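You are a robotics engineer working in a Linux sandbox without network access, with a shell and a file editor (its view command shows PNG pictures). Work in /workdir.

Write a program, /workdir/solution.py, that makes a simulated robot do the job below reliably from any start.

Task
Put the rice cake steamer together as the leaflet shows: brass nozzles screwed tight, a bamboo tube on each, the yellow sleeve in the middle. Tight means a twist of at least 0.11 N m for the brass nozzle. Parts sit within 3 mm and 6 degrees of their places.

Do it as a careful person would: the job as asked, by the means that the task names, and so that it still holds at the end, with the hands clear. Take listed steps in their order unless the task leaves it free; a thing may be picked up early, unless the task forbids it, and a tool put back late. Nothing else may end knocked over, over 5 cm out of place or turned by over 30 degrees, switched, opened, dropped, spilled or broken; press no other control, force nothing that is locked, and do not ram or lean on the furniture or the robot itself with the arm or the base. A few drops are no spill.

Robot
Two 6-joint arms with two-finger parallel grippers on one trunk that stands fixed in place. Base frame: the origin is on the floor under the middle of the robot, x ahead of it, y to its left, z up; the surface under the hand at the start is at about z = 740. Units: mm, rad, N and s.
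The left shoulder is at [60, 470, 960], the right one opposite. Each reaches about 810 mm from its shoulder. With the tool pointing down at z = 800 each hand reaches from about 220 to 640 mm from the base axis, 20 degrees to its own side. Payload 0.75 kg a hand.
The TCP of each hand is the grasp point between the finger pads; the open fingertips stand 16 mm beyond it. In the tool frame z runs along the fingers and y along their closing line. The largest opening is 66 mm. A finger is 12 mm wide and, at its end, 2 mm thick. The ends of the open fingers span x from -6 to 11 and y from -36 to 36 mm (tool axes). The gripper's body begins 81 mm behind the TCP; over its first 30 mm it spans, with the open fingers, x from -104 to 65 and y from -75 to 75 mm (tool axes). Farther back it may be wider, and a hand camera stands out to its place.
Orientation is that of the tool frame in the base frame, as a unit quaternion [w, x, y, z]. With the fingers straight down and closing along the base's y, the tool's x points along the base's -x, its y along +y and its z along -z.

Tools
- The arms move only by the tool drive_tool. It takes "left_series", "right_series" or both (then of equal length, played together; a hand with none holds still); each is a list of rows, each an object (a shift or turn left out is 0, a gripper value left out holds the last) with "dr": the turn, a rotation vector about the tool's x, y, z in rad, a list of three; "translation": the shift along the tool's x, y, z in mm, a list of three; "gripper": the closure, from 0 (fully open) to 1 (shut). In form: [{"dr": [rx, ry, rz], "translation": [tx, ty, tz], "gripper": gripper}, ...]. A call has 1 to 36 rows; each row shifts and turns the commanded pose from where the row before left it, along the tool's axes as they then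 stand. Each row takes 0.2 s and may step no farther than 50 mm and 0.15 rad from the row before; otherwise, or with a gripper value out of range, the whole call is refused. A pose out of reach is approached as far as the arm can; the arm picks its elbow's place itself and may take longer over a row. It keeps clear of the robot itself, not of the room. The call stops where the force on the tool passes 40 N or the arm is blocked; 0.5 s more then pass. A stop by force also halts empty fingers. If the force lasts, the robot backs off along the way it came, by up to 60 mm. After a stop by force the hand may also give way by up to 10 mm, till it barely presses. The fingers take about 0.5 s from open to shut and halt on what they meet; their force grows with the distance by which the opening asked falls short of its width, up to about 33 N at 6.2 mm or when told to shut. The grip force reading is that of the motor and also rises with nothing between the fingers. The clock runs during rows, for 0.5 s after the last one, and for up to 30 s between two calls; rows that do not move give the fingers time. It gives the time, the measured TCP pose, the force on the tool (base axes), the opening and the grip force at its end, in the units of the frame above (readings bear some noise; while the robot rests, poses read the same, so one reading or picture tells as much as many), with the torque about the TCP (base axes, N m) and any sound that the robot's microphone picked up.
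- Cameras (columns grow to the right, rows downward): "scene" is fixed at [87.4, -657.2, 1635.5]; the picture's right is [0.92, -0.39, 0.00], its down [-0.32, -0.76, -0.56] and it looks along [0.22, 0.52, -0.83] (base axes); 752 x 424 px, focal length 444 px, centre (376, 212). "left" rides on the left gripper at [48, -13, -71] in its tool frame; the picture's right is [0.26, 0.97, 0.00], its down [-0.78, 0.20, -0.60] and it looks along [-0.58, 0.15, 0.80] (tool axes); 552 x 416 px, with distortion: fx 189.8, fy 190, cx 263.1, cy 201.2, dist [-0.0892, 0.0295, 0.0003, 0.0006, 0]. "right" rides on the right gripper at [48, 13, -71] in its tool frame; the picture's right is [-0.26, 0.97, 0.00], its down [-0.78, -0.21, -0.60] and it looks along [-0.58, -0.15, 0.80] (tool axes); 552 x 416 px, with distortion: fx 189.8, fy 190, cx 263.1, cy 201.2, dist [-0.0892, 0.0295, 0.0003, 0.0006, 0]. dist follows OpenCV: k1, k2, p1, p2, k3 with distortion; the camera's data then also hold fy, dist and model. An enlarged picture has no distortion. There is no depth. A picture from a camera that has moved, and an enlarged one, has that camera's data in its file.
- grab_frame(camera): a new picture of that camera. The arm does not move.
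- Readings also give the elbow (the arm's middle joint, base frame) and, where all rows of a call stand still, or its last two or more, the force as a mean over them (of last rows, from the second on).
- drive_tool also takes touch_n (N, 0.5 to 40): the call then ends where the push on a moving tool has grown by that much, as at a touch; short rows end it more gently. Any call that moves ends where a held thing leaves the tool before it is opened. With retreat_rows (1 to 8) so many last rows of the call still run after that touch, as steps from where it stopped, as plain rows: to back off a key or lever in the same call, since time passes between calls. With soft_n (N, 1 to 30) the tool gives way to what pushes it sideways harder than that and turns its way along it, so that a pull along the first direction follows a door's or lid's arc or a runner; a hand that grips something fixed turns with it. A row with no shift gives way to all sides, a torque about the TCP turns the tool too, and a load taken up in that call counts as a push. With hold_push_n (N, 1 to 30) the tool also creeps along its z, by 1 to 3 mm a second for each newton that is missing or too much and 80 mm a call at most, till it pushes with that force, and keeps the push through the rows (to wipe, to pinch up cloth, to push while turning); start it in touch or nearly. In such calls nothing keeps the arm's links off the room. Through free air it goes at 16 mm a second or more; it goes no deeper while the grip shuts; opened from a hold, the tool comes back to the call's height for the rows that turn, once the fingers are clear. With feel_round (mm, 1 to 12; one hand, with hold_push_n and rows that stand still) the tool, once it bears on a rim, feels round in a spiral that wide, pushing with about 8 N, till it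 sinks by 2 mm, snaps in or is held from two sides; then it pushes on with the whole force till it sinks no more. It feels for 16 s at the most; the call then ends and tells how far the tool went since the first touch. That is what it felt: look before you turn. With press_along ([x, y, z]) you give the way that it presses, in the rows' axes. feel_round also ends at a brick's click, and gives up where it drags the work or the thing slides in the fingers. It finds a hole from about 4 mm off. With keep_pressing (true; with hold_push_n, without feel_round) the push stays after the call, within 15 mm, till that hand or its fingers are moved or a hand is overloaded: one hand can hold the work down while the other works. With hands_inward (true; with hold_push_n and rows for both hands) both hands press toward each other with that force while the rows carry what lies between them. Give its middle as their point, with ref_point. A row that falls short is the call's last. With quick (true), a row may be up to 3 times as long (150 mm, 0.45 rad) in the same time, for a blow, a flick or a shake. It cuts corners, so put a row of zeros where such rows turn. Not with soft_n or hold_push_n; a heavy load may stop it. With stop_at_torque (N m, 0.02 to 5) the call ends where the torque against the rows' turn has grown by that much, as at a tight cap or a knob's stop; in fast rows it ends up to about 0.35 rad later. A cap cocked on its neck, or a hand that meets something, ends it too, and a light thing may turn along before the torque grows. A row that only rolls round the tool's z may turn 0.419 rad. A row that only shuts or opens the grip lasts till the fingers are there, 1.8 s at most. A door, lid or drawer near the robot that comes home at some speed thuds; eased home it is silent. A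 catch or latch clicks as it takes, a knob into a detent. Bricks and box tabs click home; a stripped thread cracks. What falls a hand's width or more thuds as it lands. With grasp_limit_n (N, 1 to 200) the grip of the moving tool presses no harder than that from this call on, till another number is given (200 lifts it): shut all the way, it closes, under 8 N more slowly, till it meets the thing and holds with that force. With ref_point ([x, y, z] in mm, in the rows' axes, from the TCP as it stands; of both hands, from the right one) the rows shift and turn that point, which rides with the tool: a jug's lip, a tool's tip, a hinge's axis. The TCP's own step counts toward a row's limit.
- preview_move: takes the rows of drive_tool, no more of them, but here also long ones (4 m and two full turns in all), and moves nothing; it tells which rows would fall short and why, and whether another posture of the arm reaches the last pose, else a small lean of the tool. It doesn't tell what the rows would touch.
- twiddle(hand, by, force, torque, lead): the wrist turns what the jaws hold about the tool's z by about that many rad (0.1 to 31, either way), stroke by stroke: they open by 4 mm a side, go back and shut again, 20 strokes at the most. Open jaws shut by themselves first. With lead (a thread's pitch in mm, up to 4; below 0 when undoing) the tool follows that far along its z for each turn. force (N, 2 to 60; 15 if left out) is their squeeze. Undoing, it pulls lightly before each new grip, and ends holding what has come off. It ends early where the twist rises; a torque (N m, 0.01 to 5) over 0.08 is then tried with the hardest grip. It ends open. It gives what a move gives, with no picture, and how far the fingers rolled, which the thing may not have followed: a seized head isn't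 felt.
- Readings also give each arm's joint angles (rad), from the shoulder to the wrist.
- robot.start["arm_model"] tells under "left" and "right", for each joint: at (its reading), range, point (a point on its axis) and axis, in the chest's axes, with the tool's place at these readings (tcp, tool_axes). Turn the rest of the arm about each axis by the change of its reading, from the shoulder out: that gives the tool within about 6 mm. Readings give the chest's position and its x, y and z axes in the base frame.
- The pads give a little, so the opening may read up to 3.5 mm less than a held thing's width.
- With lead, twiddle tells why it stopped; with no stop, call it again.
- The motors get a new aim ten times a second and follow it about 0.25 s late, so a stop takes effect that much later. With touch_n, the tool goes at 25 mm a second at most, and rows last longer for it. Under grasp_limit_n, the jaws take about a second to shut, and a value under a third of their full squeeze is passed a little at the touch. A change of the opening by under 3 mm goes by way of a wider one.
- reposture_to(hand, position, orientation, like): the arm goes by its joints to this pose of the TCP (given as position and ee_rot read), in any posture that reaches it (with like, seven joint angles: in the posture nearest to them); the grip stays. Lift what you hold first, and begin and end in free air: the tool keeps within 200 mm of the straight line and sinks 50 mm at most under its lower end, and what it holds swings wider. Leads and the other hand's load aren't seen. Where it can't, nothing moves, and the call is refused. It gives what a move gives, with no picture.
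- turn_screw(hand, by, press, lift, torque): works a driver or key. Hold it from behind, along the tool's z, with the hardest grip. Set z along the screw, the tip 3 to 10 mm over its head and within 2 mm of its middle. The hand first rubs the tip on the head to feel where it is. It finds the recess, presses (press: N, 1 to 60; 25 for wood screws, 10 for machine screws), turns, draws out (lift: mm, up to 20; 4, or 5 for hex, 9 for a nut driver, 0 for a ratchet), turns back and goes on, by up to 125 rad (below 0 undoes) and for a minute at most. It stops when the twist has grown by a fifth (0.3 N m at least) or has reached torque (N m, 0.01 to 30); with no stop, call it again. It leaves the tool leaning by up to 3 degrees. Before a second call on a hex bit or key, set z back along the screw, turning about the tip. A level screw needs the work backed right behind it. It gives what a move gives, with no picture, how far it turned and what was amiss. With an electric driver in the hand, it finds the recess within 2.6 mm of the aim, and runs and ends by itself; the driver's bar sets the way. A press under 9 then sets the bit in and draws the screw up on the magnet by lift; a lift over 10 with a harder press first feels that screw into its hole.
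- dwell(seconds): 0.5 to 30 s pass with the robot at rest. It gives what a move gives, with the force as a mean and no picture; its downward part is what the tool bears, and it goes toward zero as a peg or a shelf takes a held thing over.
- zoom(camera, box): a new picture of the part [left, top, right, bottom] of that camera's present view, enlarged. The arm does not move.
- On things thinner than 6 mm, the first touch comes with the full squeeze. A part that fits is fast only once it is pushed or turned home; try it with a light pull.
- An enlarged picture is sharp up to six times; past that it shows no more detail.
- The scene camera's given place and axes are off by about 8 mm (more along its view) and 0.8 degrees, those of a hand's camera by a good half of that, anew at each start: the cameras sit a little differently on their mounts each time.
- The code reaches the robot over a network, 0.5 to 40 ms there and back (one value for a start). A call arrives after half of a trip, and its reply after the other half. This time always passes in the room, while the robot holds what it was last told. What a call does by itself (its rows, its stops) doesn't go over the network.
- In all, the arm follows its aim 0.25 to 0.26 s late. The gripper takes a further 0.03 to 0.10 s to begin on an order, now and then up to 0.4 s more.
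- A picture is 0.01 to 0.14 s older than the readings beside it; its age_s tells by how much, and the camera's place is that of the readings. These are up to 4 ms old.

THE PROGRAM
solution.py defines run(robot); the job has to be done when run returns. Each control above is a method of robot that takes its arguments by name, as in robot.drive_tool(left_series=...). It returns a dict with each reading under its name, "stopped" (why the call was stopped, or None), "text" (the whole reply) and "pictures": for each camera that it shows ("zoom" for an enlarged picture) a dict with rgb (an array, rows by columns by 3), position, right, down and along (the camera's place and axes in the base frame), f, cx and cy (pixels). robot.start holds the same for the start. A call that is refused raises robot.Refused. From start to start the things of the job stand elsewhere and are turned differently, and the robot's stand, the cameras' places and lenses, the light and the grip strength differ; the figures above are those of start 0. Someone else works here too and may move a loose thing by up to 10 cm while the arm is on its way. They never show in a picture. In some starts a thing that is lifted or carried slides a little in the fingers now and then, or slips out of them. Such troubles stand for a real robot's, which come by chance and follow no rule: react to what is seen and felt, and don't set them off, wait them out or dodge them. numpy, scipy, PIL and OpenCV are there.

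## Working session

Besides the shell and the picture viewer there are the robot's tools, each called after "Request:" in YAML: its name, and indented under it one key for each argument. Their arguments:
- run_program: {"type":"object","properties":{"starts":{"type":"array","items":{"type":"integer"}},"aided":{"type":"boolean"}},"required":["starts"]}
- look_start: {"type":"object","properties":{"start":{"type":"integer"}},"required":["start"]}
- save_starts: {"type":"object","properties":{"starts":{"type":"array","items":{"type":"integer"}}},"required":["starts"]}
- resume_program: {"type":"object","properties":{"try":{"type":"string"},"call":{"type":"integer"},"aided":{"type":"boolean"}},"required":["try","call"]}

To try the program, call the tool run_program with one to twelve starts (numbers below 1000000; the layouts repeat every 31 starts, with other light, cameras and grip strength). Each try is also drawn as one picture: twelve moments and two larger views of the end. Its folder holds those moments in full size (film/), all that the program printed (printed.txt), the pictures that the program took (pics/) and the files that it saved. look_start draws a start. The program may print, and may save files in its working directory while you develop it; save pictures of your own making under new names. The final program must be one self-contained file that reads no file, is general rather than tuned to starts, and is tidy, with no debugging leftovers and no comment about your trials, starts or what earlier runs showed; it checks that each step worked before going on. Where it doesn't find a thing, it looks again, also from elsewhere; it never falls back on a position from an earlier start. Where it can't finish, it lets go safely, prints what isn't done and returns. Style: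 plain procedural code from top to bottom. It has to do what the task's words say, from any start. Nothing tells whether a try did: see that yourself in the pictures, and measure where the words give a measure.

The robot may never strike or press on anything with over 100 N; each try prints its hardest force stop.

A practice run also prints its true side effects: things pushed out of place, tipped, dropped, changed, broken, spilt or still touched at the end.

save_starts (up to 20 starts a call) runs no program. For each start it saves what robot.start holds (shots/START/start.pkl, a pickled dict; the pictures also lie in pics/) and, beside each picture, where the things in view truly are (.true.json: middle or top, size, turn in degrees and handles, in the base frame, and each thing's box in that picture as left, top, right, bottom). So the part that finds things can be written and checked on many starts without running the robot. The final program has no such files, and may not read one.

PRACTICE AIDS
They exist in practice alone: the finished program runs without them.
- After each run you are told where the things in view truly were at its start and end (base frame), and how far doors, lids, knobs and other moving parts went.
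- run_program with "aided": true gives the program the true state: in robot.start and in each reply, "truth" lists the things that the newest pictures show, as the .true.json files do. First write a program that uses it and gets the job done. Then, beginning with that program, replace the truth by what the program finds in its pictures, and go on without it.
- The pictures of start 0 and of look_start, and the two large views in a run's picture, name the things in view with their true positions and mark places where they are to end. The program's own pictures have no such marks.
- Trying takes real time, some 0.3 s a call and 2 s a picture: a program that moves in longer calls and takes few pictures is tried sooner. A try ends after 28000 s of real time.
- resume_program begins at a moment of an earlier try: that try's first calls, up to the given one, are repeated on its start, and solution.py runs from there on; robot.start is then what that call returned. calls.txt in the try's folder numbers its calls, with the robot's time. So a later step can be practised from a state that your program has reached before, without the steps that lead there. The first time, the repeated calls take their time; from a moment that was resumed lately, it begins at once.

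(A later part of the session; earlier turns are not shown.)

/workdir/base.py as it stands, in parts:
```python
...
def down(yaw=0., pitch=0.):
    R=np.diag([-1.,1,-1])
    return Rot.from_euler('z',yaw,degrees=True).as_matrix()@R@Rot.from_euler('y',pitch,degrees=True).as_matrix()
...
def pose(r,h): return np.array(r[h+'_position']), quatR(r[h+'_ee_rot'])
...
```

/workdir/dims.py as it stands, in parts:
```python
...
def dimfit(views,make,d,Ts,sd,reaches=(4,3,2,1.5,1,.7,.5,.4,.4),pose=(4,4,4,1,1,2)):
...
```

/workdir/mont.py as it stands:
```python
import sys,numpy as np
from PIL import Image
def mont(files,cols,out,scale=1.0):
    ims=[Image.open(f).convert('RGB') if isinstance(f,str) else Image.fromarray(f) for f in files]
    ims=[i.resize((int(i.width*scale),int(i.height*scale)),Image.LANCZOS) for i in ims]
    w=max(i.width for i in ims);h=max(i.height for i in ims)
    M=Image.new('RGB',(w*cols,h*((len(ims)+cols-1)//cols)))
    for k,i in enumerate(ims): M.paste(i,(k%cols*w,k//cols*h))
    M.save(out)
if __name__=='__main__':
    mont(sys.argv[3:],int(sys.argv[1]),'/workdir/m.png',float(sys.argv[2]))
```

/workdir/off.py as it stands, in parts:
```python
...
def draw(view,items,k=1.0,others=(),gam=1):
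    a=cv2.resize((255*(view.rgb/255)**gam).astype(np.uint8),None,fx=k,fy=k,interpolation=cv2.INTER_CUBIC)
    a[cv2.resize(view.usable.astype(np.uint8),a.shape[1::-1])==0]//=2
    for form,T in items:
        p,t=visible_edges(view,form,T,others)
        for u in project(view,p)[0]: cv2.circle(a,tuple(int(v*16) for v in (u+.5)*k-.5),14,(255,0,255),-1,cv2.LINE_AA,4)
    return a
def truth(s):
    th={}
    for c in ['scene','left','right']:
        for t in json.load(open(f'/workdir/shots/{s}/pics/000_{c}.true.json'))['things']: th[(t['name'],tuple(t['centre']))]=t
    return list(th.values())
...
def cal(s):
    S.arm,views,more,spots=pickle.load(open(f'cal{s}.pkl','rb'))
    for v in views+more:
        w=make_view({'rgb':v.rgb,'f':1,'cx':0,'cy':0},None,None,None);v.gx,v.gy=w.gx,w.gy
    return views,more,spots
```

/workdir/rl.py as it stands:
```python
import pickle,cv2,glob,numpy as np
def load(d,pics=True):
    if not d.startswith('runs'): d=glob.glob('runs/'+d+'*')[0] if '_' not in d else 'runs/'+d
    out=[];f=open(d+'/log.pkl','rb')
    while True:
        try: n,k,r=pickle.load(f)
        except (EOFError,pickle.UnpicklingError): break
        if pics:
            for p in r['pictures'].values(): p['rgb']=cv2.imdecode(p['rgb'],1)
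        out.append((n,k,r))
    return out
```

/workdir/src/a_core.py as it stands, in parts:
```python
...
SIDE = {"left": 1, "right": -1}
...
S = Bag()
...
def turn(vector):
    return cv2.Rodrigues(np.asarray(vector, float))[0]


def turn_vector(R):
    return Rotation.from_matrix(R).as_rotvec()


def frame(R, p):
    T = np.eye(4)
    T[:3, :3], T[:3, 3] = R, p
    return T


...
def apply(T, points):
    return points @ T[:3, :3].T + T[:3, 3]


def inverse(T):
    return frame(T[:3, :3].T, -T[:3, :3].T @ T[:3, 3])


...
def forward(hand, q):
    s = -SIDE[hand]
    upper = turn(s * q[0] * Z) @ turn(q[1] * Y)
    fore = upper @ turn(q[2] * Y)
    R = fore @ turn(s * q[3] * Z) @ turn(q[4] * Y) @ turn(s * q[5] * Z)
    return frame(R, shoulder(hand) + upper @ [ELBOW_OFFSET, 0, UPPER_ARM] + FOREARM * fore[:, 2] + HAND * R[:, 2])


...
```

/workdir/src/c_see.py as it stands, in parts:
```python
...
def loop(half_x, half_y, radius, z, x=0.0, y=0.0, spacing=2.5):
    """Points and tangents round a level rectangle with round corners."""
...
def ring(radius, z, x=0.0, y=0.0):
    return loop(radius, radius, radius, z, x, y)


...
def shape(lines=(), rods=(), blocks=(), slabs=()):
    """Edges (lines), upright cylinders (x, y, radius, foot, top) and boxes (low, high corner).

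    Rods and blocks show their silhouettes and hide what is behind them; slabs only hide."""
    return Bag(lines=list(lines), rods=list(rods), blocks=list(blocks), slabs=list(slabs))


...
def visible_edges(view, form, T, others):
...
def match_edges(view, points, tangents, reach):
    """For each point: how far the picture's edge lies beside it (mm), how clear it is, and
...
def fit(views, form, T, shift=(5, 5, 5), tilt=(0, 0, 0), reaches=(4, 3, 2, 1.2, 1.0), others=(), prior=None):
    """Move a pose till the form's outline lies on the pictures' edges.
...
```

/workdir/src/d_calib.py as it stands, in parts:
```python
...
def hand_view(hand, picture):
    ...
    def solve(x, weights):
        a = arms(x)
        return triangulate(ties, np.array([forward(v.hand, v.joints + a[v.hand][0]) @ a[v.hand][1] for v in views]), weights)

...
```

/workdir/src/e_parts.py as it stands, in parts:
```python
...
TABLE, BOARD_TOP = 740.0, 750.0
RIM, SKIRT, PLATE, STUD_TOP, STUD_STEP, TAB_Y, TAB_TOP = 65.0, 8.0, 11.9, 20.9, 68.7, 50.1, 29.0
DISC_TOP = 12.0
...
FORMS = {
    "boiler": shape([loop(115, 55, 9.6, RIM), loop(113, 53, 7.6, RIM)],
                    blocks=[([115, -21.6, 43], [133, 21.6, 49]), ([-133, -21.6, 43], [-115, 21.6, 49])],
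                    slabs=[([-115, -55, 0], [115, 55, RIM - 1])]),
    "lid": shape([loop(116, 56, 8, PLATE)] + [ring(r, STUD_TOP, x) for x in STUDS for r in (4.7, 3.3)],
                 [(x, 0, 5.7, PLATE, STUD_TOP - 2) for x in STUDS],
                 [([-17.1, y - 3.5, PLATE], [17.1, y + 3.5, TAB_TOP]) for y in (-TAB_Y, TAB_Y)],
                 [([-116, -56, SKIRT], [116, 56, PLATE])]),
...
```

View /workdir/m.png

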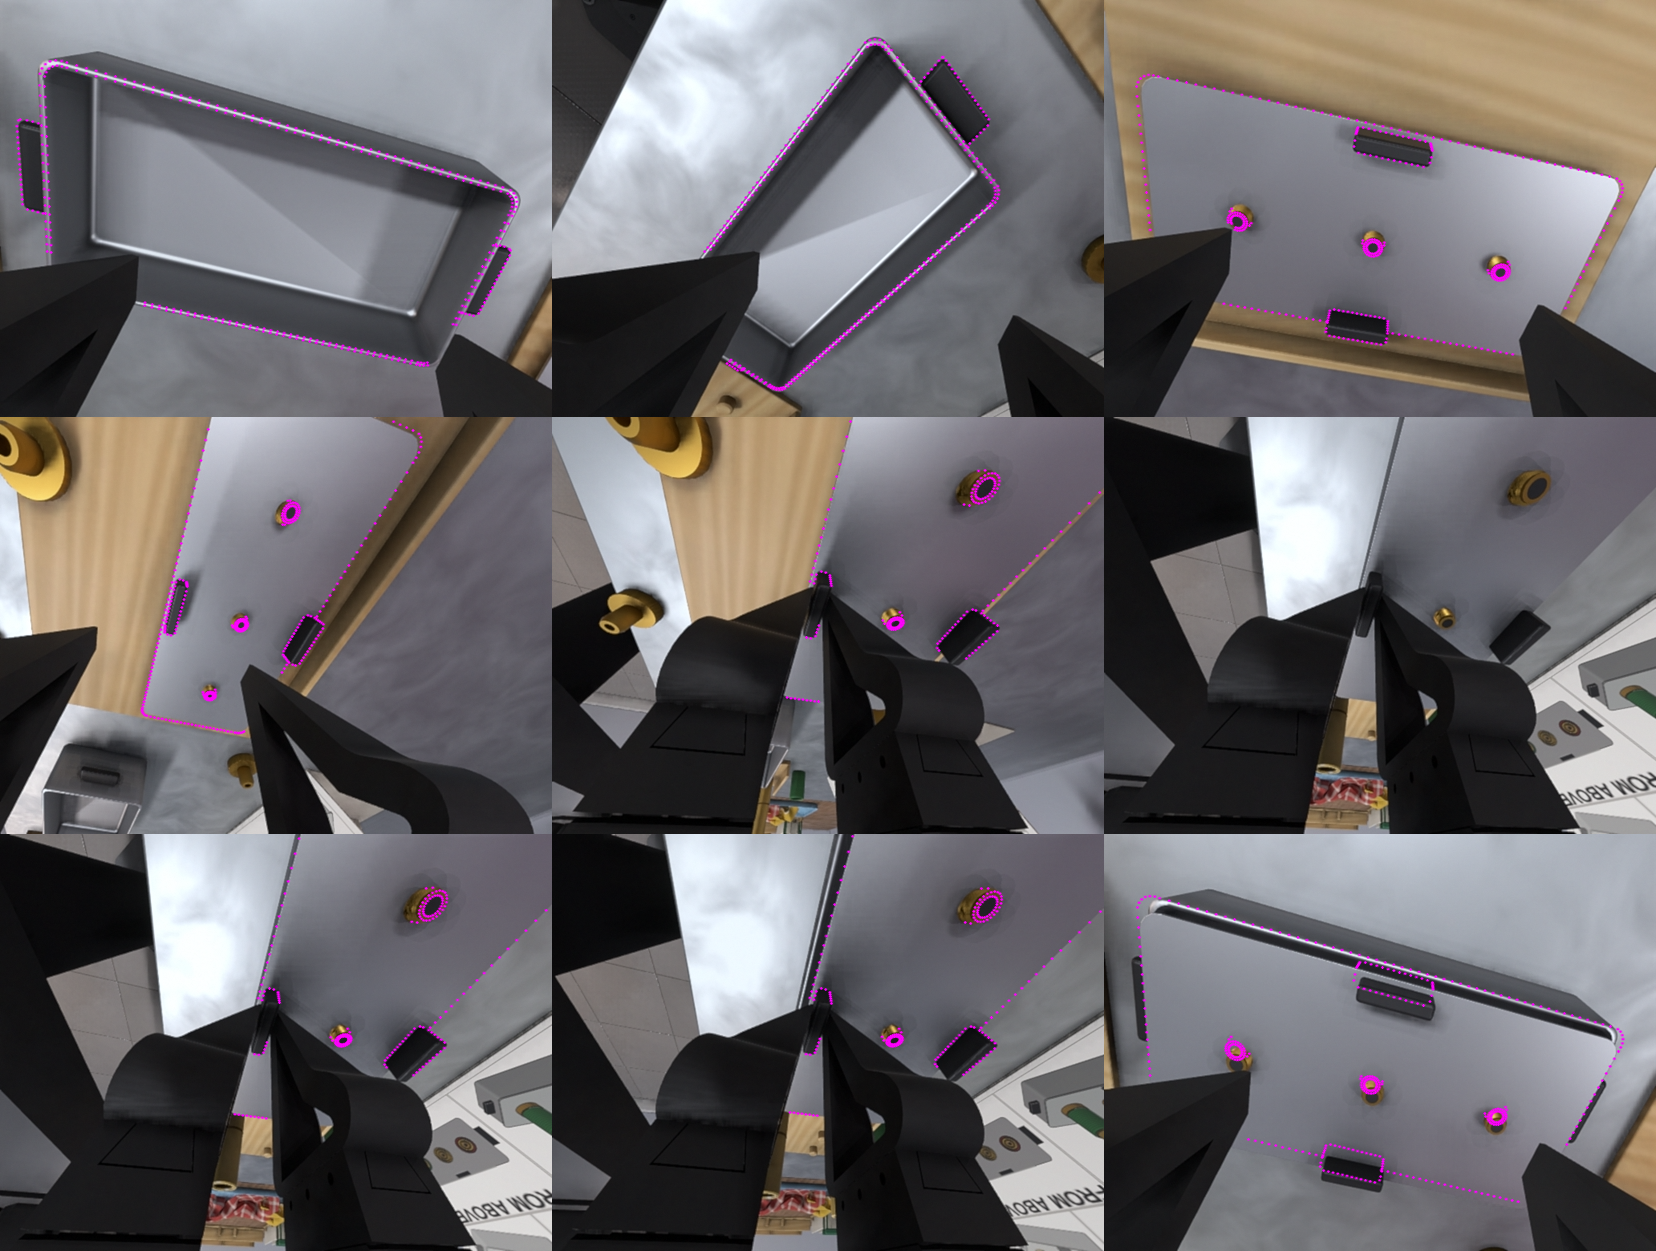

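```bash
cd /workdir && cat >> off.py <<'EOF'
def views_of(d,ck):
    vars(S).update(pickle.load(open(f'runs/{ck}.pkl','rb')));out=[]
    for nm,k,r in load(d):
        if 'left_opening' in r: S.reply=r
        if nm in('grab_frame','zoom') and k['camera'] in SIDE: out.append(hand_view(k['camera'],list(r['pictures'].values())[0]))
    return out
at=lambda *p,yaw=0:frame(turn(np.radians(yaw)*Z),p)
EOF
cat > t_d.py <<'EOF'
exec(open('dims.py').read())
V=views_of('010_start2','010_start2/lid');ims=[]
views,more,spots=cal(0)
def show(vs,f,Ts):
    ims.extend(draw(v,[(f,T)],gam=.7) for v,T in zip(vs,Ts))
vs=[V[2],V[3],V[-1]]+more[0:5]
def lid(d):
    L=[loop(d.a,d.b,d.rc,d.zp)];rods=[];bl=[]
    for k in (-1,0,1):
        L+=[ring(d.rt,d.zs,k*d.sp),ring(d.rh,d.zs,k*d.sp)];rods.append((k*d.sp,0,d.rs,d.zp,d.zs-2))
    for s in (1,-1):
        y=sorted([s*d.t0,s*d.t1]);bl.append(([-d.tl,y[0],d.zp],[d.tl,y[1],d.zt]))
    return shape(L,rods,bl)
f,Ts=dimfit(vs,lid,dict(a=116,b=56,rc=8,zp=11,rt=4.8,zs=20,rh=3.3,sp=70,rs=6,t0=47.5,t1=54.5,tl=17.5,zt=29),[at(480,371.7,750,yaw=-86.7)]*2+[at(414,37.5,794,yaw=-90)]+[at(470,167,750,yaw=-91)]*5,dict(a=.05,b=.3,zt=.1,sp=5,t0=4,t1=4,tl=4,zs=4,zp=3),(5,4,3,3,2,1.5,1,.7,.5,.4,.4),(2,2,2,.5,.5,1));show(vs[:3],f,Ts)
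vs=V[:2]+more[12:15]
def boiler(d):
    L=[loop(d.a,d.b,d.rc,65),loop(d.a-d.w,d.b-d.w,d.rc-d.w,65)];bl=[]
    for s in (1,-1):
        x=sorted([s*d.a,s*d.e]);bl.append(([x[0],-d.hw,d.h0],[x[1],d.hw,d.h1]))
    return shape(L,[],bl,[([-d.a,-d.b,0],[d.a,d.b,64])])
f,Ts=dimfit(vs,boiler,dict(a=115,b=55,rc=10,w=2,hw=22,h0=44,h1=50,e=133),[at(406.4,38.4,737,yaw=-90)]*2+[at(482.7,-122,739.5,yaw=-92)]*3,dict(b=.3,a=3,e=.1,hw=5,h0=6,h1=6,rc=3),(3,3,2,1.5,1,.7,.5,.4,.4),(2,2,2,.5,.5,1));show(vs[:3],f,Ts)
mont(ims,3,'m.png',1.15)
EOF
python t_d.py
```

```text
a=115.99±0.05 b=56.75±0.06 rc=9.59±0.29 zp=12.07±0.13 rt=4.76±0.03 zs=21.09±0.13 rh=3.31±0.02 sp=69.62±0.07 rs=5.77±0.06 t0=47.19±0.07 t1=54.00±0.07 tl=17.33±0.05 zt=29.01±0.10
8 [[481.0, 371.9, 751.4], [480.7, 371.2, 751.0], [412.6, 39.2, 797.8], [471.7, 166.7, 750.6], [471.7, 165.3, 749.8], [470.9, 165.3, 750.3], [470.7, 168.3, 748.5], [470.0, 167.5, 750.9]]
a=114.76±0.13 b=54.91±0.07 rc=8.22±0.24 w=1.99±0.03 hw=21.62±0.08 h0=43.39±0.40 h1=47.28±0.26 e=133.00±0.10
5 [[407.3, 39.4, 736.1], [406.4, 38.7, 737.4], [483.1, -122.0, 739.0], [482.7, -122.3, 739.3], [482.6, -121.7, 740.8]]
```

View /workdir/m.png

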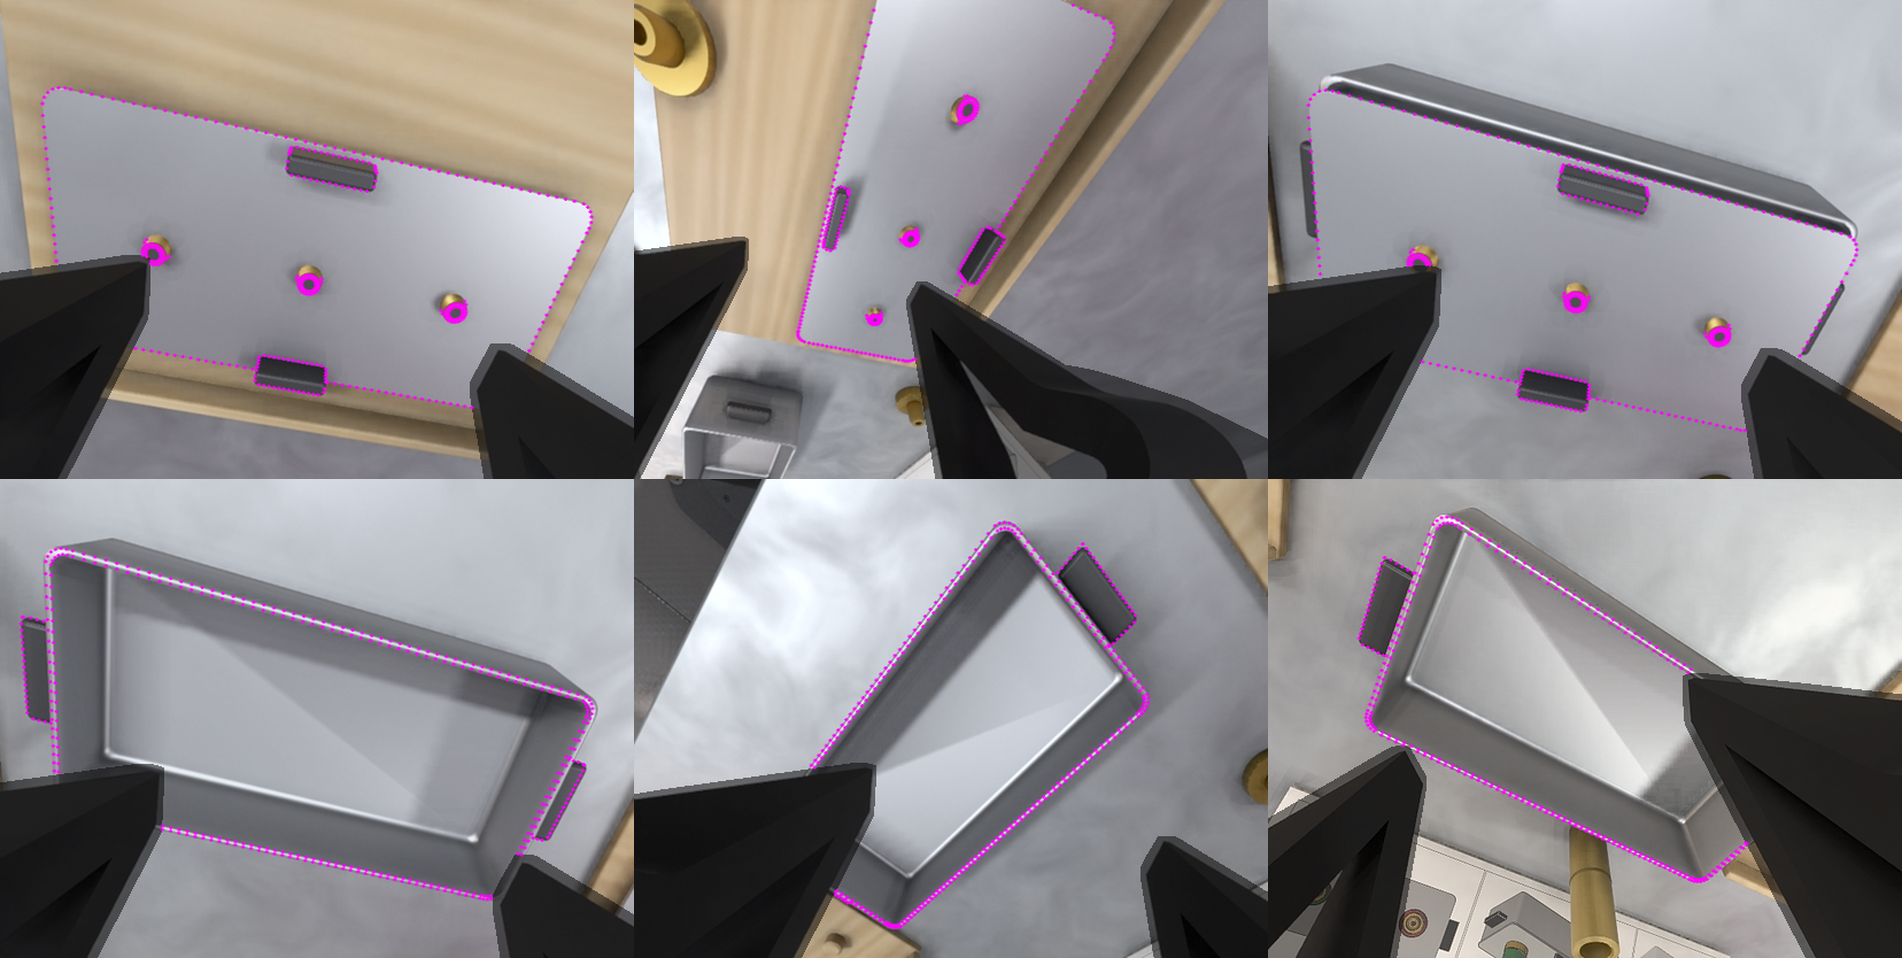

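```bash
cd /workdir && python - <<'EOF'
s=open('src/e_parts.py').read()
s=s.replace("65.0, 8.0, 11.9, 20.9, 68.7, 50.1, 29.0","65.0, 9.0, 12.0, 21.1, 70.0, 50.9, 29.0").replace("loop(116, 56, 8, PLATE)","loop(116.4, 56.8, 9.5, PLATE)").replace("-17.1, y","-17.4, y").replace("[17.1, y","[17.4, y").replace("(x, 0, 5.7,","(x, 0, 5.8,")
s=s.replace("loop(115, 55, 9.6, RIM), loop(113, 53, 7.6, RIM)","loop(115, 55, 8.5, RIM), loop(113, 53, 6.5, RIM)").replace("21.6, 49]","21.6, 48]")
open('src/e_parts.py','w').write(s)
EOF
cat > jba.py <<'EOF'
exec(open('off.py').read())
def old_views(d):
    L=pickle.load(open(f'runs/{d}/log.pkl','rb'));views=[]
    for h,S.reply,p in L:
        if h in SIDE: views.append(hand_view(h,list(p['pictures'].values())[0]))
    return views
def things_of(s):
    out=[]
    for t in truth(s):
        k=t['name'].split()[-1]
        if k in FORMS and not t['tilt']: out.append(Bag(kind=k,form=FORMS[k],pose=at(*t['centre'][:2],t['foot_top_z'][0],yaw=t['yaw'])))
    for t in out: t.true=t.pose.copy()
    return out
def grav(h,q):
    # gravity torque on joints 2,3,5 (N m), rough
    a=q[1];b=q[1]+q[2];T=forward(h,q);r=turn(-SIDE[h]*q[0]*Z)[:,0];zz=T[:3,2]@r
    e=(59.55*np.cos(a)+300*np.sin(a))/1000;w=.3*np.sin(b)
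    return np.array([9.81*(.8*e/2+.7*(e+w/2)+.9*(e+w+.09*zz)),9.81*(.7*w/2+.9*(w+.09*zz)),9.81*.9*.09*zz])
def jba(views,things,extra=False,xy=5.,zs=.3,reaches=(8,6,4,3,2,1.5,1.2,1,1),dims=False,verbose=True):
    NP=15;sp=np.r_[np.radians([.6,1,1,3,3,3]),[.5,.5,.8],np.radians([.3]*3),np.radians([.3,.5,1])*(1 if extra else 1e-4)]
    x={h:np.r_[S.arm[h].offsets,np.zeros(9)] for h in SIDE}
    def cam(v,y):
        q=v.joints+y[:6];q[[1,2,4]]+=y[12:]*(grav(v.hand,v.joints)-[6.5,3.4,0]);M=S.arm[v.hand].mount
        return forward(v.hand,q)@frame(turn(y[9:12])@M[:3,:3],M[:3,3]+y[6:9])
    n=2*NP+4*len(things);firm=np.r_[1/sp**2,1/sp**2,np.concatenate([1/np.array([xy,xy,zs,.03 if t.kind in('lid','boiler') else 1e-6])**2 for t in things])]
    for reach in reaches:
        rows=[];tag=[]
        for i,v in enumerate(views):
            y=x[v.hand];C=v.camera=cam(v,y);k0=NP*(v.hand=='right')
            Jc=np.array([np.r_[(c[:3,3]-C[:3,3]),turn_vector(c[:3,:3]@C[:3,:3].T)]/1e-5 for c in (cam(v,y+1e-5*e) for e in np.eye(NP))]).T
            for j,t in enumerate(things):
                if np.linalg.norm(C[:3,3]-t.pose[:3,3])>400: continue
                P,tg=visible_edges(v,t.form,t.pose,[o for o in things if o is not t])
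                if len(P)<20: continue
                off,clear,pull,scale=match_edges(v,P,tg,reach);J=np.zeros((len(P),n));Jv=-np.c_[pull,np.cross(P-C[:3,3],pull)]
                J[:,k0:k0+NP]=Jv@Jc;J[:,2*NP+4*j:2*NP+4*j+4]=np.c_[pull,np.cross(P-t.pose[:3,3],pull)[:,2]]
                rows.append(np.c_[off,clear,scale,0*off+i,0*off+j,Jv,J])
        R=np.vstack(rows);off,clear,scale,J=R[:,0],R[:,1],R[:,2],R[:,11:];spr=np.hypot(.3,.4/scale)
        away=np.r_[x['left'],x['right'],np.concatenate([np.r_[t.pose[:3,3]-t.true[:3,3],turn_vector(t.pose[:3,:3]@t.true[:3,:3].T)[2]] for t in things])];st=np.zeros(n)
        for lo in (.6,.4,.25,.25):
            w=clear/(1+((off-J@st)/np.maximum(lo*reach,spr))**2)**2/spr**2/10;H=J.T@(J*w[:,None])+np.diag(firm);st=np.linalg.solve(H,J.T@(w*off)-firm*away)
        x['left']+=st[:NP];x['right']+=st[NP:2*NP]
        for t,s in zip(things,st[2*NP:].reshape(-1,4)): t.pose=frame(turn(s[3]*Z)@t.pose[:3,:3],t.pose[:3,3]+s[:3])
    res=off-J@st;share=clear*np.exp(-.5*(res/(1.3*spr))**2);sd=np.sqrt(np.diag(np.linalg.inv(H)))
    for v in views: v.camera=cam(v,x[v.hand])
    print('share',share.mean().round(3),len(res))
    if verbose:
      for k,h in enumerate(SIDE): print(h,np.degrees(x[h][:6]),x[h][6:9],np.degrees(x[h][9:]),'\n  sd',np.degrees(sd[k*NP:k*NP+6]),sd[k*NP+6:k*NP+9],np.degrees(sd[k*NP+9:k*NP+15]))
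      for j,t in enumerate(things): print('   ',t.kind,t.true[:3,3],t.pose[:3,3]-t.true[:3,3],share[R[:,4]==j].mean().round(2) if (R[:,4]==j).any() else '')
    return x,R,w,res
if __name__=='__main__':
    views,more,spots=cal(0);del views,more
    views=old_views('004_start0')
    for extra in (0,1):
        th=things_of(0);x,R,w,res=jba(views,th,extra,zs=3)
EOF
time python jba.py
```

```text
share 0.392 36116
left [ 0.29 -0.34  0.3   0.63 -1.19  1.29] [ 0.02  0.17 -0.62] [-0.12  0.06 -0.07  0.   -0.   -0.  ] 
  sd [0.03 0.05 0.06 0.04 0.06 0.27] [0.22 0.28 0.29] [0.05 0.05 0.27 0.   0.   0.  ]
right [ 0.51  0.41 -0.84 -2.33  1.8   3.67] [0.41 0.29 0.03] [-0.22 -0.13 -0.02 -0.    0.    0.  ] 
  sd [0.03 0.05 0.05 0.03 0.06 0.27] [0.19 0.26 0.24] [0.04 0.04 0.27 0.   0.   0.  ]
    boiler [ 482. -120.  740.] [-0.65 -1.48 -1.98] 0.35
    lid [468. 167. 750.] [ 0.88 -2.39 -0.2 ] 0.38
    tube [584. -67. 740.] [ 1.03 -2.63 -1.08] 0.39
    sleeve [ 263. -498.  740.] [-0.6  -1.77  0.58] 0.44
    tube [ 255. -321.  740.] [-1.94 -2.19 -0.62] 0.5
    sleeve [ 347. -390.  750.] [-0.95 -3.   -0.11] 0.51
    tube [ 352. -229.  740.] [-0.74 -2.09 -0.08] 0.46
    sleeve [ 360. -456.  750.] [-0.54 -3.47 -0.19] 0.48
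    nozzle [332. 350. 740.] [ 2.22 -2.74  0.06] 0.44
    nozzle [313.  54. 750.] [ 0.47 -1.27  0.78] 0.37
    nozzle [323. 243. 750.] [ 1.69 -1.83  1.21] 0.35
share 0.4 36460
left [ 0.21 -0.6   0.55  0.74 -1.2   1.37] [-0.06  0.1  -0.82] [-0.19  0.05 -0.04  0.04 -0.32 -0.04] 
  sd [0.03 0.11 0.09 0.04 0.07 0.27] [0.24 0.28 0.4 ] [0.05 0.05 0.27 0.01 0.08 0.13]
right [ 0.54  0.21 -0.86 -2.25  1.88  3.63] [0.13 0.28 1.11] [-0.24 -0.1  -0.04 -0.    0.22  0.76] 
  sd [0.03 0.09 0.07 0.03 0.06 0.27] [0.2  0.26 0.32] [0.04 0.04 0.27 0.01 0.06 0.1 ]
    boiler [ 482. -120.  740.] [-1.06 -0.79 -0.8 ] 0.36
    lid [468. 167. 750.] [ 0.14 -1.62  0.87] 0.39
    tube [584. -67. 740.] [ 1.05 -1.52 -0.56] 0.39
    sleeve [ 263. -498.  740.] [ 0.05 -0.59  0.14] 0.44
    tube [ 255. -321.  740.] [-1.19 -0.68  0.24] 0.53
    sleeve [ 347. -390.  750.] [-0.67 -1.91 -0.48] 0.54
    tube [ 352. -229.  740.] [-0.52 -1.04  0.47] 0.47
    sleeve [ 360. -456.  750.] [-0.54 -2.47 -0.57] 0.5
    nozzle [332. 350. 740.] [ 1.13 -2.44  1.18] 0.44
    nozzle [313.  54. 750.] [ 0.06 -0.74  1.92] 0.38
    nozzle [323. 243. 750.] [ 0.99 -1.55  2.5 ] 0.35
real	1m7.231s
user	1m7.105s
sys	0m4.253s
```

```bash
cd /workdir && cat > t_b.py <<'EOF'
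__name__='x';exec(open('jba.py').read())
def per_view(views,things):
    last={h:None for h in SIDE};out=[]
    for v in views:
        dq=np.zeros(6);M=inverse(forward(v.hand,v.joints+S.x[v.hand][:6]))@v.camera
        cam=lambda d:forward(v.hand,v.joints+S.x[v.hand][:6]+d)@M
        for reach in (4,3,2,1.5,1,1):
            C=v.camera=cam(dq);Jc=np.array([np.r_[(c[:3,3]-C[:3,3]),turn_vector(c[:3,:3]@C[:3,:3].T)]/1e-5 for c in (cam(dq+1e-5*e) for e in np.eye(6))]).T;rows=[]
            for t in things:
                if np.linalg.norm(C[:3,3]-t.pose[:3,3])>400: continue
                P,tg=visible_edges(v,t.form,t.pose,[o for o in things if o is not t])
                if len(P)<20: continue
                off,clear,pull,scale=match_edges(v,P,tg,reach);rows.append(np.c_[off,clear,scale,-np.c_[pull,np.cross(P-C[:3,3],pull)]@Jc])
            if not rows: break
            R=np.vstack(rows);off,clear,scale,J=R[:,0],R[:,1],R[:,2],R[:,3:];spr=np.hypot(.3,.4/scale);st=np.zeros(6);firm=np.ones(6)/np.radians(.4)**2
            for lo in (.6,.4,.25,.25):
                w=clear/(1+((off-J@st)/np.maximum(lo*reach,spr))**2)**2/spr**2/10;H=J.T@(J*w[:,None])+np.diag(firm);st=np.linalg.solve(H,J.T@(w*off)-firm*dq)
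            dq+=st
        way=np.sign(v.joints-last[v.hand])*(abs(v.joints-last[v.hand])>.003) if last[v.hand] is not None else np.zeros(6);last[v.hand]=v.joints
        if rows:
            sh=(clear*np.exp(-.5*((off-J@st)/(1.3*spr))**2)).mean();sd=np.degrees(np.sqrt(np.diag(np.linalg.inv(H))))
            out.append(np.r_[SIDE[v.hand],np.degrees(dq),way,sd,sh,len(off)])
    return np.array(out)
if 1:
    cal(0);views=old_views('004_start0');th=things_of(0);S.x=jba(views,th,0,zs=1,verbose=False)[0];o=per_view(views,th)
    print(o[::2][:,list(range(13))+[19,20]]);print('sd',np.median(o[:,13:19],0))
    for s in (1,-1):
        m=o[:,0]==s;print(s,'rms',o[m,1:7].std(0),'corr',[(o[m,1+k]*o[m,7+k]).mean().round(2) for k in range(6)])
EOF
time python t_b.py
```

```text
share 0.391 36121
[[  1.     0.07   0.19   0.1    0.16  -0.04   0.11   0.     0.     0.     0.     0.     0.     0.65 203.  ]
 [  1.     0.13   0.08  -0.08  -0.06  -0.08  -0.11   1.    -1.     1.     1.     1.     1.     0.62 485.  ]
 [  1.     0.12   0.02  -0.03  -0.15   0.05  -0.1   -1.     1.    -1.     1.     1.     1.     0.57 555.  ]
 [  1.     0.03   0.12  -0.07  -0.05  -0.04  -0.15  -1.    -1.     1.     1.    -1.     1.     0.51 563.  ]
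 [  1.     0.03   0.11   0.08   0.24  -0.01   0.15  -1.     1.    -1.    -1.     1.    -1.     0.56 655.  ]
 [  1.     0.05   0.07   0.02   0.01   0.03  -0.17  -1.    -1.     1.     1.    -1.     1.     0.61 565.  ]
 [  1.    -0.11   0.01  -0.15   0.04  -0.16  -0.05   1.    -1.     1.     1.    -1.    -1.     0.56 650.  ]
 [  1.    -0.11   0.07   0.11   0.24   0.02   0.11   1.     1.    -1.    -1.     1.    -1.     0.52 801.  ]
 [  1.    -0.09   0.12  -0.04   0.16  -0.09   0.09   1.    -1.     1.    -1.    -1.    -1.     0.51 642.  ]
 [  1.    -0.17   0.04  -0.11   0.08  -0.03   0.04   1.    -1.     1.    -1.    -1.    -1.     0.55 523.  ]
 [  1.    -0.06  -0.14  -0.17   0.01  -0.16  -0.12  -1.     1.    -1.     1.     1.     1.     0.51 580.  ]
 [  1.    -0.2   -0.01   0.04   0.09  -0.05  -0.14   1.    -1.     1.     1.     1.    -1.     0.5  842.  ]
 [  1.    -0.12   0.23   0.24   0.22   0.19   0.05  -0.    -1.    -1.    -1.     1.    -1.     0.53 859.  ]
 [  1.    -0.04  -0.02  -0.09   0.07  -0.18  -0.06  -1.     1.    -1.     1.     1.     1.     0.52 629.  ]
 [  1.    -0.05  -0.04  -0.02   0.27   0.03   0.1    1.     1.    -1.    -1.     1.    -1.     0.51 725.  ]
 [ -1.    -0.09   0.11  -0.03   0.05  -0.13   0.07   0.     0.     0.     0.     0.     0.     0.59 355.  ]
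 [ -1.     0.03  -0.04   0.     0.07   0.03  -0.02   1.     1.    -1.    -1.     1.    -1.     0.67 368.  ]
 [ -1.     0.01   0.11   0.02   0.02  -0.01  -0.1    1.    -1.     1.    -1.    -1.    -1.     0.63 600.  ]
 [ -1.    -0.1   -0.14   0.06  -0.02   0.25   0.06  -1.     1.    -1.     1.    -1.    -1.     0.57 508.  ]
 [ -1.    -0.01   0.04  -0.06  -0.02  -0.02   0.03  -1.    -1.     1.     1.    -1.     1.     0.58 383.  ]
 [ -1.    -0.09   0.01   0.04   0.09  -0.16  -0.11   1.     1.    -1.     0.     1.    -1.     0.59 627.  ]
 [ -1.    -0.13   0.14  -0.04   0.15  -0.23  -0.23   1.     1.    -1.    -1.     1.     1.     0.56 625.  ]
 [ -1.    -0.03  -0.03   0.02   0.02   0.03  -0.08  -1.     1.    -1.    -1.    -1.     1.     0.59 610.  ]
 [ -1.    -0.03   0.1    0.16   0.11   0.22  -0.15   1.     1.    -1.    -1.     1.    -1.     0.55 658.  ]
 [ -1.    -0.01  -0.02   0.08   0.01   0.     0.11   1.     1.    -1.     1.     1.     1.     0.56 747.  ]
 [ -1.     0.05   0.12  -0.07   0.11   0.12   0.29   1.    -1.     1.    -1.    -1.     1.     0.51 818.  ]
 [ -1.    -0.02  -0.12   0.11   0.14   0.14   0.5   -1.     1.    -1.     1.     1.     1.     0.12 657.  ]
 [ -1.     0.02  -0.01  -0.2    0.18  -0.29   0.03  -1.    -1.     1.     1.    -1.    -1.     0.43 507.  ]
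 [ -1.     0.07   0.17   0.24   0.01   0.29   0.07   1.     1.    -1.    -1.     1.    -1.     0.25 379.  ]
 [ -1.     0.06  -0.     0.06   0.19   0.03   0.11   1.     1.    -1.     1.     1.     1.     0.37 513.  ]]
sd [0.15 0.17 0.27 0.16 0.2  0.19]
1 rms [0.09 0.13 0.1  0.12 0.09 0.13] corr [np.float64(-0.03), np.float64(-0.02), np.float64(-0.02), np.float64(-0.08), np.float64(0.0), np.float64(-0.09)]
-1 rms [0.09 0.08 0.1  0.12 0.15 0.2 ] corr [np.float64(-0.01), np.float64(0.0), np.float64(-0.05), np.float64(-0.03), np.float64(-0.01), np.float64(-0.05)]
real	0m51.624s
user	0m49.292s
sys	0m3.824s
```

```bash
cd /workdir && cat > t_b2.py <<'EOF'
exec(open('t_b.py').read().split('if 1:')[0])
for s in (3,9,13):
    views,more,spots=cal(s);th=things_of(s);S.x=jba(views+more[::9],th,0,zs=1,verbose=False,reaches=(10,8,6,4,3,2,1.5,1.2,1,1))[0]
    for h in SIDE:
        vs=[v for v in more if v.hand==h][:6];y=S.x[h];M=S.arm[h].mount;M=frame(turn(y[9:12])@M[:3,:3],M[:3,3]+y[6:9])
        for v in vs: v.camera=forward(h,v.joints+y[:6])@M
        o=per_view(vs,th);print(s,h)
        for v,r,u in zip(vs,o,[vs[0]]+vs):
            A,B=forward(h,v.joints+y[:6]),v.camera@inverse(M)
            print('  dq',np.degrees(v.joints-u.joints),'dev',r[1:7],'at 100mm',apply(B,100*Z)-apply(A,100*Z),r[-2:])
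EOF
time python t_b2.py
```

```text
share 0.541 8648
3 left
  dq [0. 0. 0. 0. 0. 0.] dev [-0.11  0.03  0.01  0.08  0.02 -0.18] at 100mm [ 0.05  0.49 -0.28] [  0.54 859.  ]
  dq [-0.26  1.14 -1.93  0.01  1.79  0.1 ] dev [-0.11 -0.01  0.03  0.09  0.   -0.21] at 100mm [ 0.07  0.42 -0.03] [  0.54 859.  ]
  dq [-0.31 -0.56  0.94 -0.12 -0.67  0.03] dev [-0.09  0.04  0.01  0.08 -0.01 -0.17] at 100mm [ 0.11  0.33 -0.33] [  0.55 852.  ]
  dq [ 0.41 -0.3   0.59  0.18 -0.67 -0.04] dev [-0.11  0.    0.    0.09  0.01 -0.2 ] at 100mm [0.2  0.39 0.  ] [  0.55 858.  ]
  dq [-0.13  0.04 -1.18 -0.06  1.49 -0.09] dev [-0.12  0.02 -0.01  0.11  0.01 -0.21] at 100mm [ 0.17  0.34 -0.11] [  0.54 872.  ]
  dq [ 0.45 -1.47 -0.83 -0.48  2.18  0.73] dev [-0.14  0.03 -0.02  0.11 -0.   -0.22] at 100mm [ 0.41  0.42 -0.11] [  0.52 924.  ]
3 right
  dq [0. 0. 0. 0. 0. 0.] dev [-0.04  0.05 -0.03  0.03  0.03 -0.05] at 100mm [ 0.01 -0.16 -0.22] [  0.67 628.  ]
  dq [-0.18  0.56 -0.8   0.01  0.46  0.06] dev [-0.04  0.04 -0.05  0.04  0.04 -0.06] at 100mm [ 0.1  -0.08 -0.08] [  0.67 611.  ]
  dq [ 0.4  -0.12  0.11  0.03 -0.67  0.06] dev [-0.04  0.04 -0.04  0.01  0.03 -0.05] at 100mm [ 0.2  -0.22 -0.1 ] [  0.68 606.  ]
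  dq [-0.11 -0.29  0.57 -0.    0.01  0.19] dev [-0.03  0.04 -0.06  0.01  0.07 -0.06] at 100mm [ 0.03 -0.17 -0.04] [  0.67 626.  ]
  dq [ 0.16 -0.53  0.06 -0.3   0.08 -0.17] dev [-0.02  0.06 -0.07 -0.    0.03 -0.02] at 100mm [ 0.22 -0.04 -0.16] [  0.68 636.  ]
  dq [-0.09 -1.22 -1.48  0.    2.89  0.03] dev [ 0.    0.03 -0.04 -0.01  0.04  0.  ] at 100mm [ 0.02 -0.04 -0.06] [  0.63 716.  ]
share 0.499 7751
9 left
  dq [0. 0. 0. 0. 0. 0.] dev [-0.03  0.02 -0.02  0.05  0.01 -0.07] at 100mm [ 0.02 -0.01 -0.08] [  0.52 778.  ]
  dq [-0.3   0.77 -1.52  0.4   1.24 -1.07] dev [-0.06 -0.02  0.01  0.05  0.02 -0.08] at 100mm [0.04 0.24 0.12] [  0.53 776.  ]
  dq [ 0.02 -0.26  0.67 -0.78 -0.47 -0.24] dev [-0.09 -0.02  0.03  0.1  -0.01 -0.14] at 100mm [ 0.03  0.26 -0.  ] [  0.51 771.  ]
  dq [ 0.06 -0.38  0.19  0.54 -0.35  0.5 ] dev [-0.04  0.04 -0.04  0.02  0.06 -0.08] at 100mm [ 0.04  0.24 -0.1 ] [  0.51 770.  ]
  dq [ 0.17 -0.19 -0.32 -0.26  0.83  0.14] dev [-0.03  0.02 -0.04  0.04  0.04 -0.05] at 100mm [0.04 0.01 0.02] [  0.51 786.  ]
  dq [ 0.11 -1.31 -1.    0.05  1.97 -0.03] dev [-0.11 -0.01 -0.01  0.09  0.01 -0.1 ] at 100mm [0.24 0.34 0.11] [  0.52 806.  ]
9 right
  dq [0. 0. 0. 0. 0. 0.] dev [-0.01  0.12 -0.09  0.07  0.03  0.05] at 100mm [ 0.03  0.27 -0.5 ] [  0.5 661. ]
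  dq [-0.21  0.26 -0.66  0.02  0.16  0.03] dev [-0.    0.16 -0.07  0.07  0.01  0.06] at 100mm [-0.14  0.24 -0.89] [  0.5 669. ]
  dq [ 0.39  0.54 -0.71 -0.1   0.57  0.08] dev [-0.02  0.11 -0.05  0.09 -0.01  0.04] at 100mm [-0.1   0.31 -0.6 ] [  0.5 667. ]
  dq [-0.15 -1.06  1.57  0.03 -1.27 -0.12] dev [-0.03  0.13 -0.06  0.11 -0.01  0.03] at 100mm [-0.01  0.26 -0.68] [  0.49 665.  ]
  dq [-0.   -0.62  0.34 -0.04 -0.27 -0.05] dev [-0.02  0.07 -0.01  0.06 -0.04  0.03] at 100mm [ 0.02  0.19 -0.5 ] [  0.5 540. ]
  dq [ 0.05 -1.06 -1.65 -0.02  2.69 -0.01] dev [-0.03 -0.02  0.01  0.05  0.    0.05] at 100mm [-0.04  0.05  0.14] [  0.46 560.  ]
share 0.513 9235
13 left
  dq [0. 0. 0. 0. 0. 0.] dev [ 0.01  0.05 -0.07 -0.03  0.09 -0.04] at 100mm [-0.08  0.12 -0.03] [  0.56 629.  ]
  dq [-0.26  0.8  -1.49 -0.04  1.36 -0.23] dev [-0.01  0.08 -0.07 -0.01  0.07 -0.07] at 100mm [-0.01  0.06 -0.21] [  0.56 647.  ]
  dq [-0.17 -0.42  0.6  -0.17 -0.51 -0.33] dev [ 0.02  0.04 -0.06 -0.03  0.1  -0.02] at 100mm [-0.21  0.06 -0.04] [  0.56 643.  ]
  dq [ 0.37 -0.28  0.55 -0.08 -0.2   0.  ] dev [ 0.    0.11 -0.11 -0.01  0.05 -0.07] at 100mm [ 0.19 -0.07 -0.33] [  0.56 625.  ]
  dq [-0.18  0.15 -0.49  0.37  0.64  0.14] dev [-0.01  0.06 -0.08  0.01  0.07 -0.05] at 100mm [ 0.05  0.   -0.04] [  0.54 626.  ]
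  dq [ 0.11 -1.66 -1.2   0.02  2.16  0.57] dev [-0.04  0.1  -0.08  0.05  0.05 -0.08] at 100mm [ 0.02  0.01 -0.34] [  0.54 728.  ]
13 right
  dq [0. 0. 0. 0. 0. 0.] dev [-0.03 -0.06  0.02  0.03  0.02 -0.04] at 100mm [ 0.01 -0.09  0.42] [  0.49 860.  ]
  dq [-0.09  0.78 -1.47 -0.34  1.4   0.42] dev [-0.05 -0.06  0.04  0.03 -0.03 -0.07] at 100mm [ 0.1  -0.15  0.24] [  0.49 852.  ]
  dq [ 0.41  0.03 -0.11 -0.24 -0.45 -0.03] dev [-0.05 -0.04  0.02  0.04  0.01 -0.05] at 100mm [ 0.04 -0.17  0.27] [  0.48 872.  ]
  dq [-0.25 -0.15 -0.01  0.46  0.48 -0.27] dev [-0.04 -0.02 -0.    0.01  0.03 -0.07] at 100mm [ 0.02 -0.22  0.17] [  0.49 873.  ]
  dq [ 0.04 -0.78  1.05 -0.16 -0.92  0.33] dev [-0.05 -0.05  0.04  0.05  0.01 -0.07] at 100mm [-0.04 -0.2   0.26] [  0.48 872.  ]
  dq [ 0.01 -1.37 -1.5   0.01  2.86  0.09] dev [-0.01  0.02 -0.01  0.02 -0.01 -0.02] at 100mm [ 0.09  0.03 -0.07] [  0.48 926.  ]
real	0m43.034s
user	0m43.073s
sys	0m3.609s
```

```bash
cd /workdir
cat > t_k.py <<'EOF'
__name__='x';exec(open('jba.py').read())
V=views_of('008_start2','010_start2/lid')[:16]
th=things_of(2);x=jba(V,th,0,zs=.5,xy=8,reaches=(10,8,6,4,3,2,1.5,1.2,1,1))[0]
for h in SIDE:
    y=x[h];M=S.arm[h].mount;S.arm[h].offsets=y[:6];S.arm[h].mount=frame(turn(y[9:12])@M[:3,:3],M[:3,3]+y[6:9])
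for t in S.things:
    t.form=FORMS[t.kind]
    if t.kind not in('lid','boiler'): t.pose=min(th,key=lambda u:np.linalg.norm(u.pose[:3,3]-t.pose[:3,3])).pose
pickle.dump({k:v for k,v in vars(S).items() if k!='reply'},open('runs/010_start2/lid2.pkl','wb'))
V=views_of('010_start2','010_start2/lid2')
def pp(T): return f"{np.round(T[:3,3],1)} z{np.round(np.degrees(T[:2,2]),1)} yaw{np.degrees(np.arctan2(T[1,0],T[0,0])):.1f}"
for v,k,T in [(V[0],'boiler',at(407,37,740,yaw=-90)),(V[1],'boiler',at(407,37,740,yaw=-90)),(V[2],'lid',at(485,368,750,yaw=-87)),(V[3],'lid',at(485,368,750,yaw=-87)),(V[-2],'lid',at(414,36,798,yaw=-90)),(V[-1],'lid',at(414,36,798,yaw=-90))]:
    T,sh,n=fit([v],FORMS[k],T,(5,5,5),(2,2,2),(8,6,4,3,2,1.2,.8,.6));print(k,pp(T),sh,n)
EOF
python t_k.py
```

```text
share 0.531 7002
left [-0.23 -0.29  0.11 -0.22  1.81 -2.36] [ 0.37  0.15 -0.23] [ 0.07 -0.09 -0.06 -0.    0.    0.  ] 
  sd [0.07 0.11 0.14 0.05 0.11 0.28] [0.36 0.37 0.37] [0.06 0.08 0.28 0.   0.   0.  ]
right [ 0.07 -0.2   0.18  1.05 -0.93 -3.1 ] [ 0.19  0.17 -0.48] [-0.1   0.06 -0.07  0.    0.    0.  ] 
  sd [0.07 0.11 0.17 0.06 0.12 0.28] [0.37 0.36 0.44] [0.07 0.08 0.28 0.   0.   0.  ]
    boiler [451.  20. 740.] [-3.44  2.28 -0.72] 0.42
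    lid [485. 368. 750.] [-4.93  2.03  0.51] 0.58
    tube [ 307. -293.  750.] [ 1.2   2.66 -0.04] 0.57
    sleeve [ 316. -223.  750.] [ 0.99  3.09 -0.07] 0.64
    tube [ 476. -253.  750.] [1.77 4.02 0.01] 0.51
    sleeve [ 373. -407.  740.] [2.19 3.02 0.05] 0.67
    tube [ 359. -148.  750.] [-0.76  3.01 -0.  ] 0.52
    sleeve [ 555. -220.  740.] [0.84 4.14 0.12] 0.61
    nozzle [273. 273. 740.] [-3.66  1.16 -0.13] 0.54
    nozzle [332. 418. 750.] [-4.94  1.89  0.16] 0.49
    nozzle [586. 182. 740.] [-2.5   3.08  0.2 ] 0.55
boiler [404.3  39.6 738.5] z[ 0.5 -0. ] yaw-90.2 0.7855284042288685 348
boiler [403.6  37.5 736. ] z[2.1 0.5] yaw-90.2 0.691334763940592 321
lid [480.  370.7 751.6] z[-0.2 -0.1] yaw-86.8 0.7833005525315795 367
lid [479.8 370.1 751.3] z[-0.  -0.1] yaw-86.9 0.690358508649997 360
lid [411.4  37.8 797.3] z[-0.  -0.1] yaw-90.0 0.7031512436302843 197
lid [411.2  38.8 798.4] z[-0.1 -0.1] yaw-90.2 0.6828792827951443 347
```

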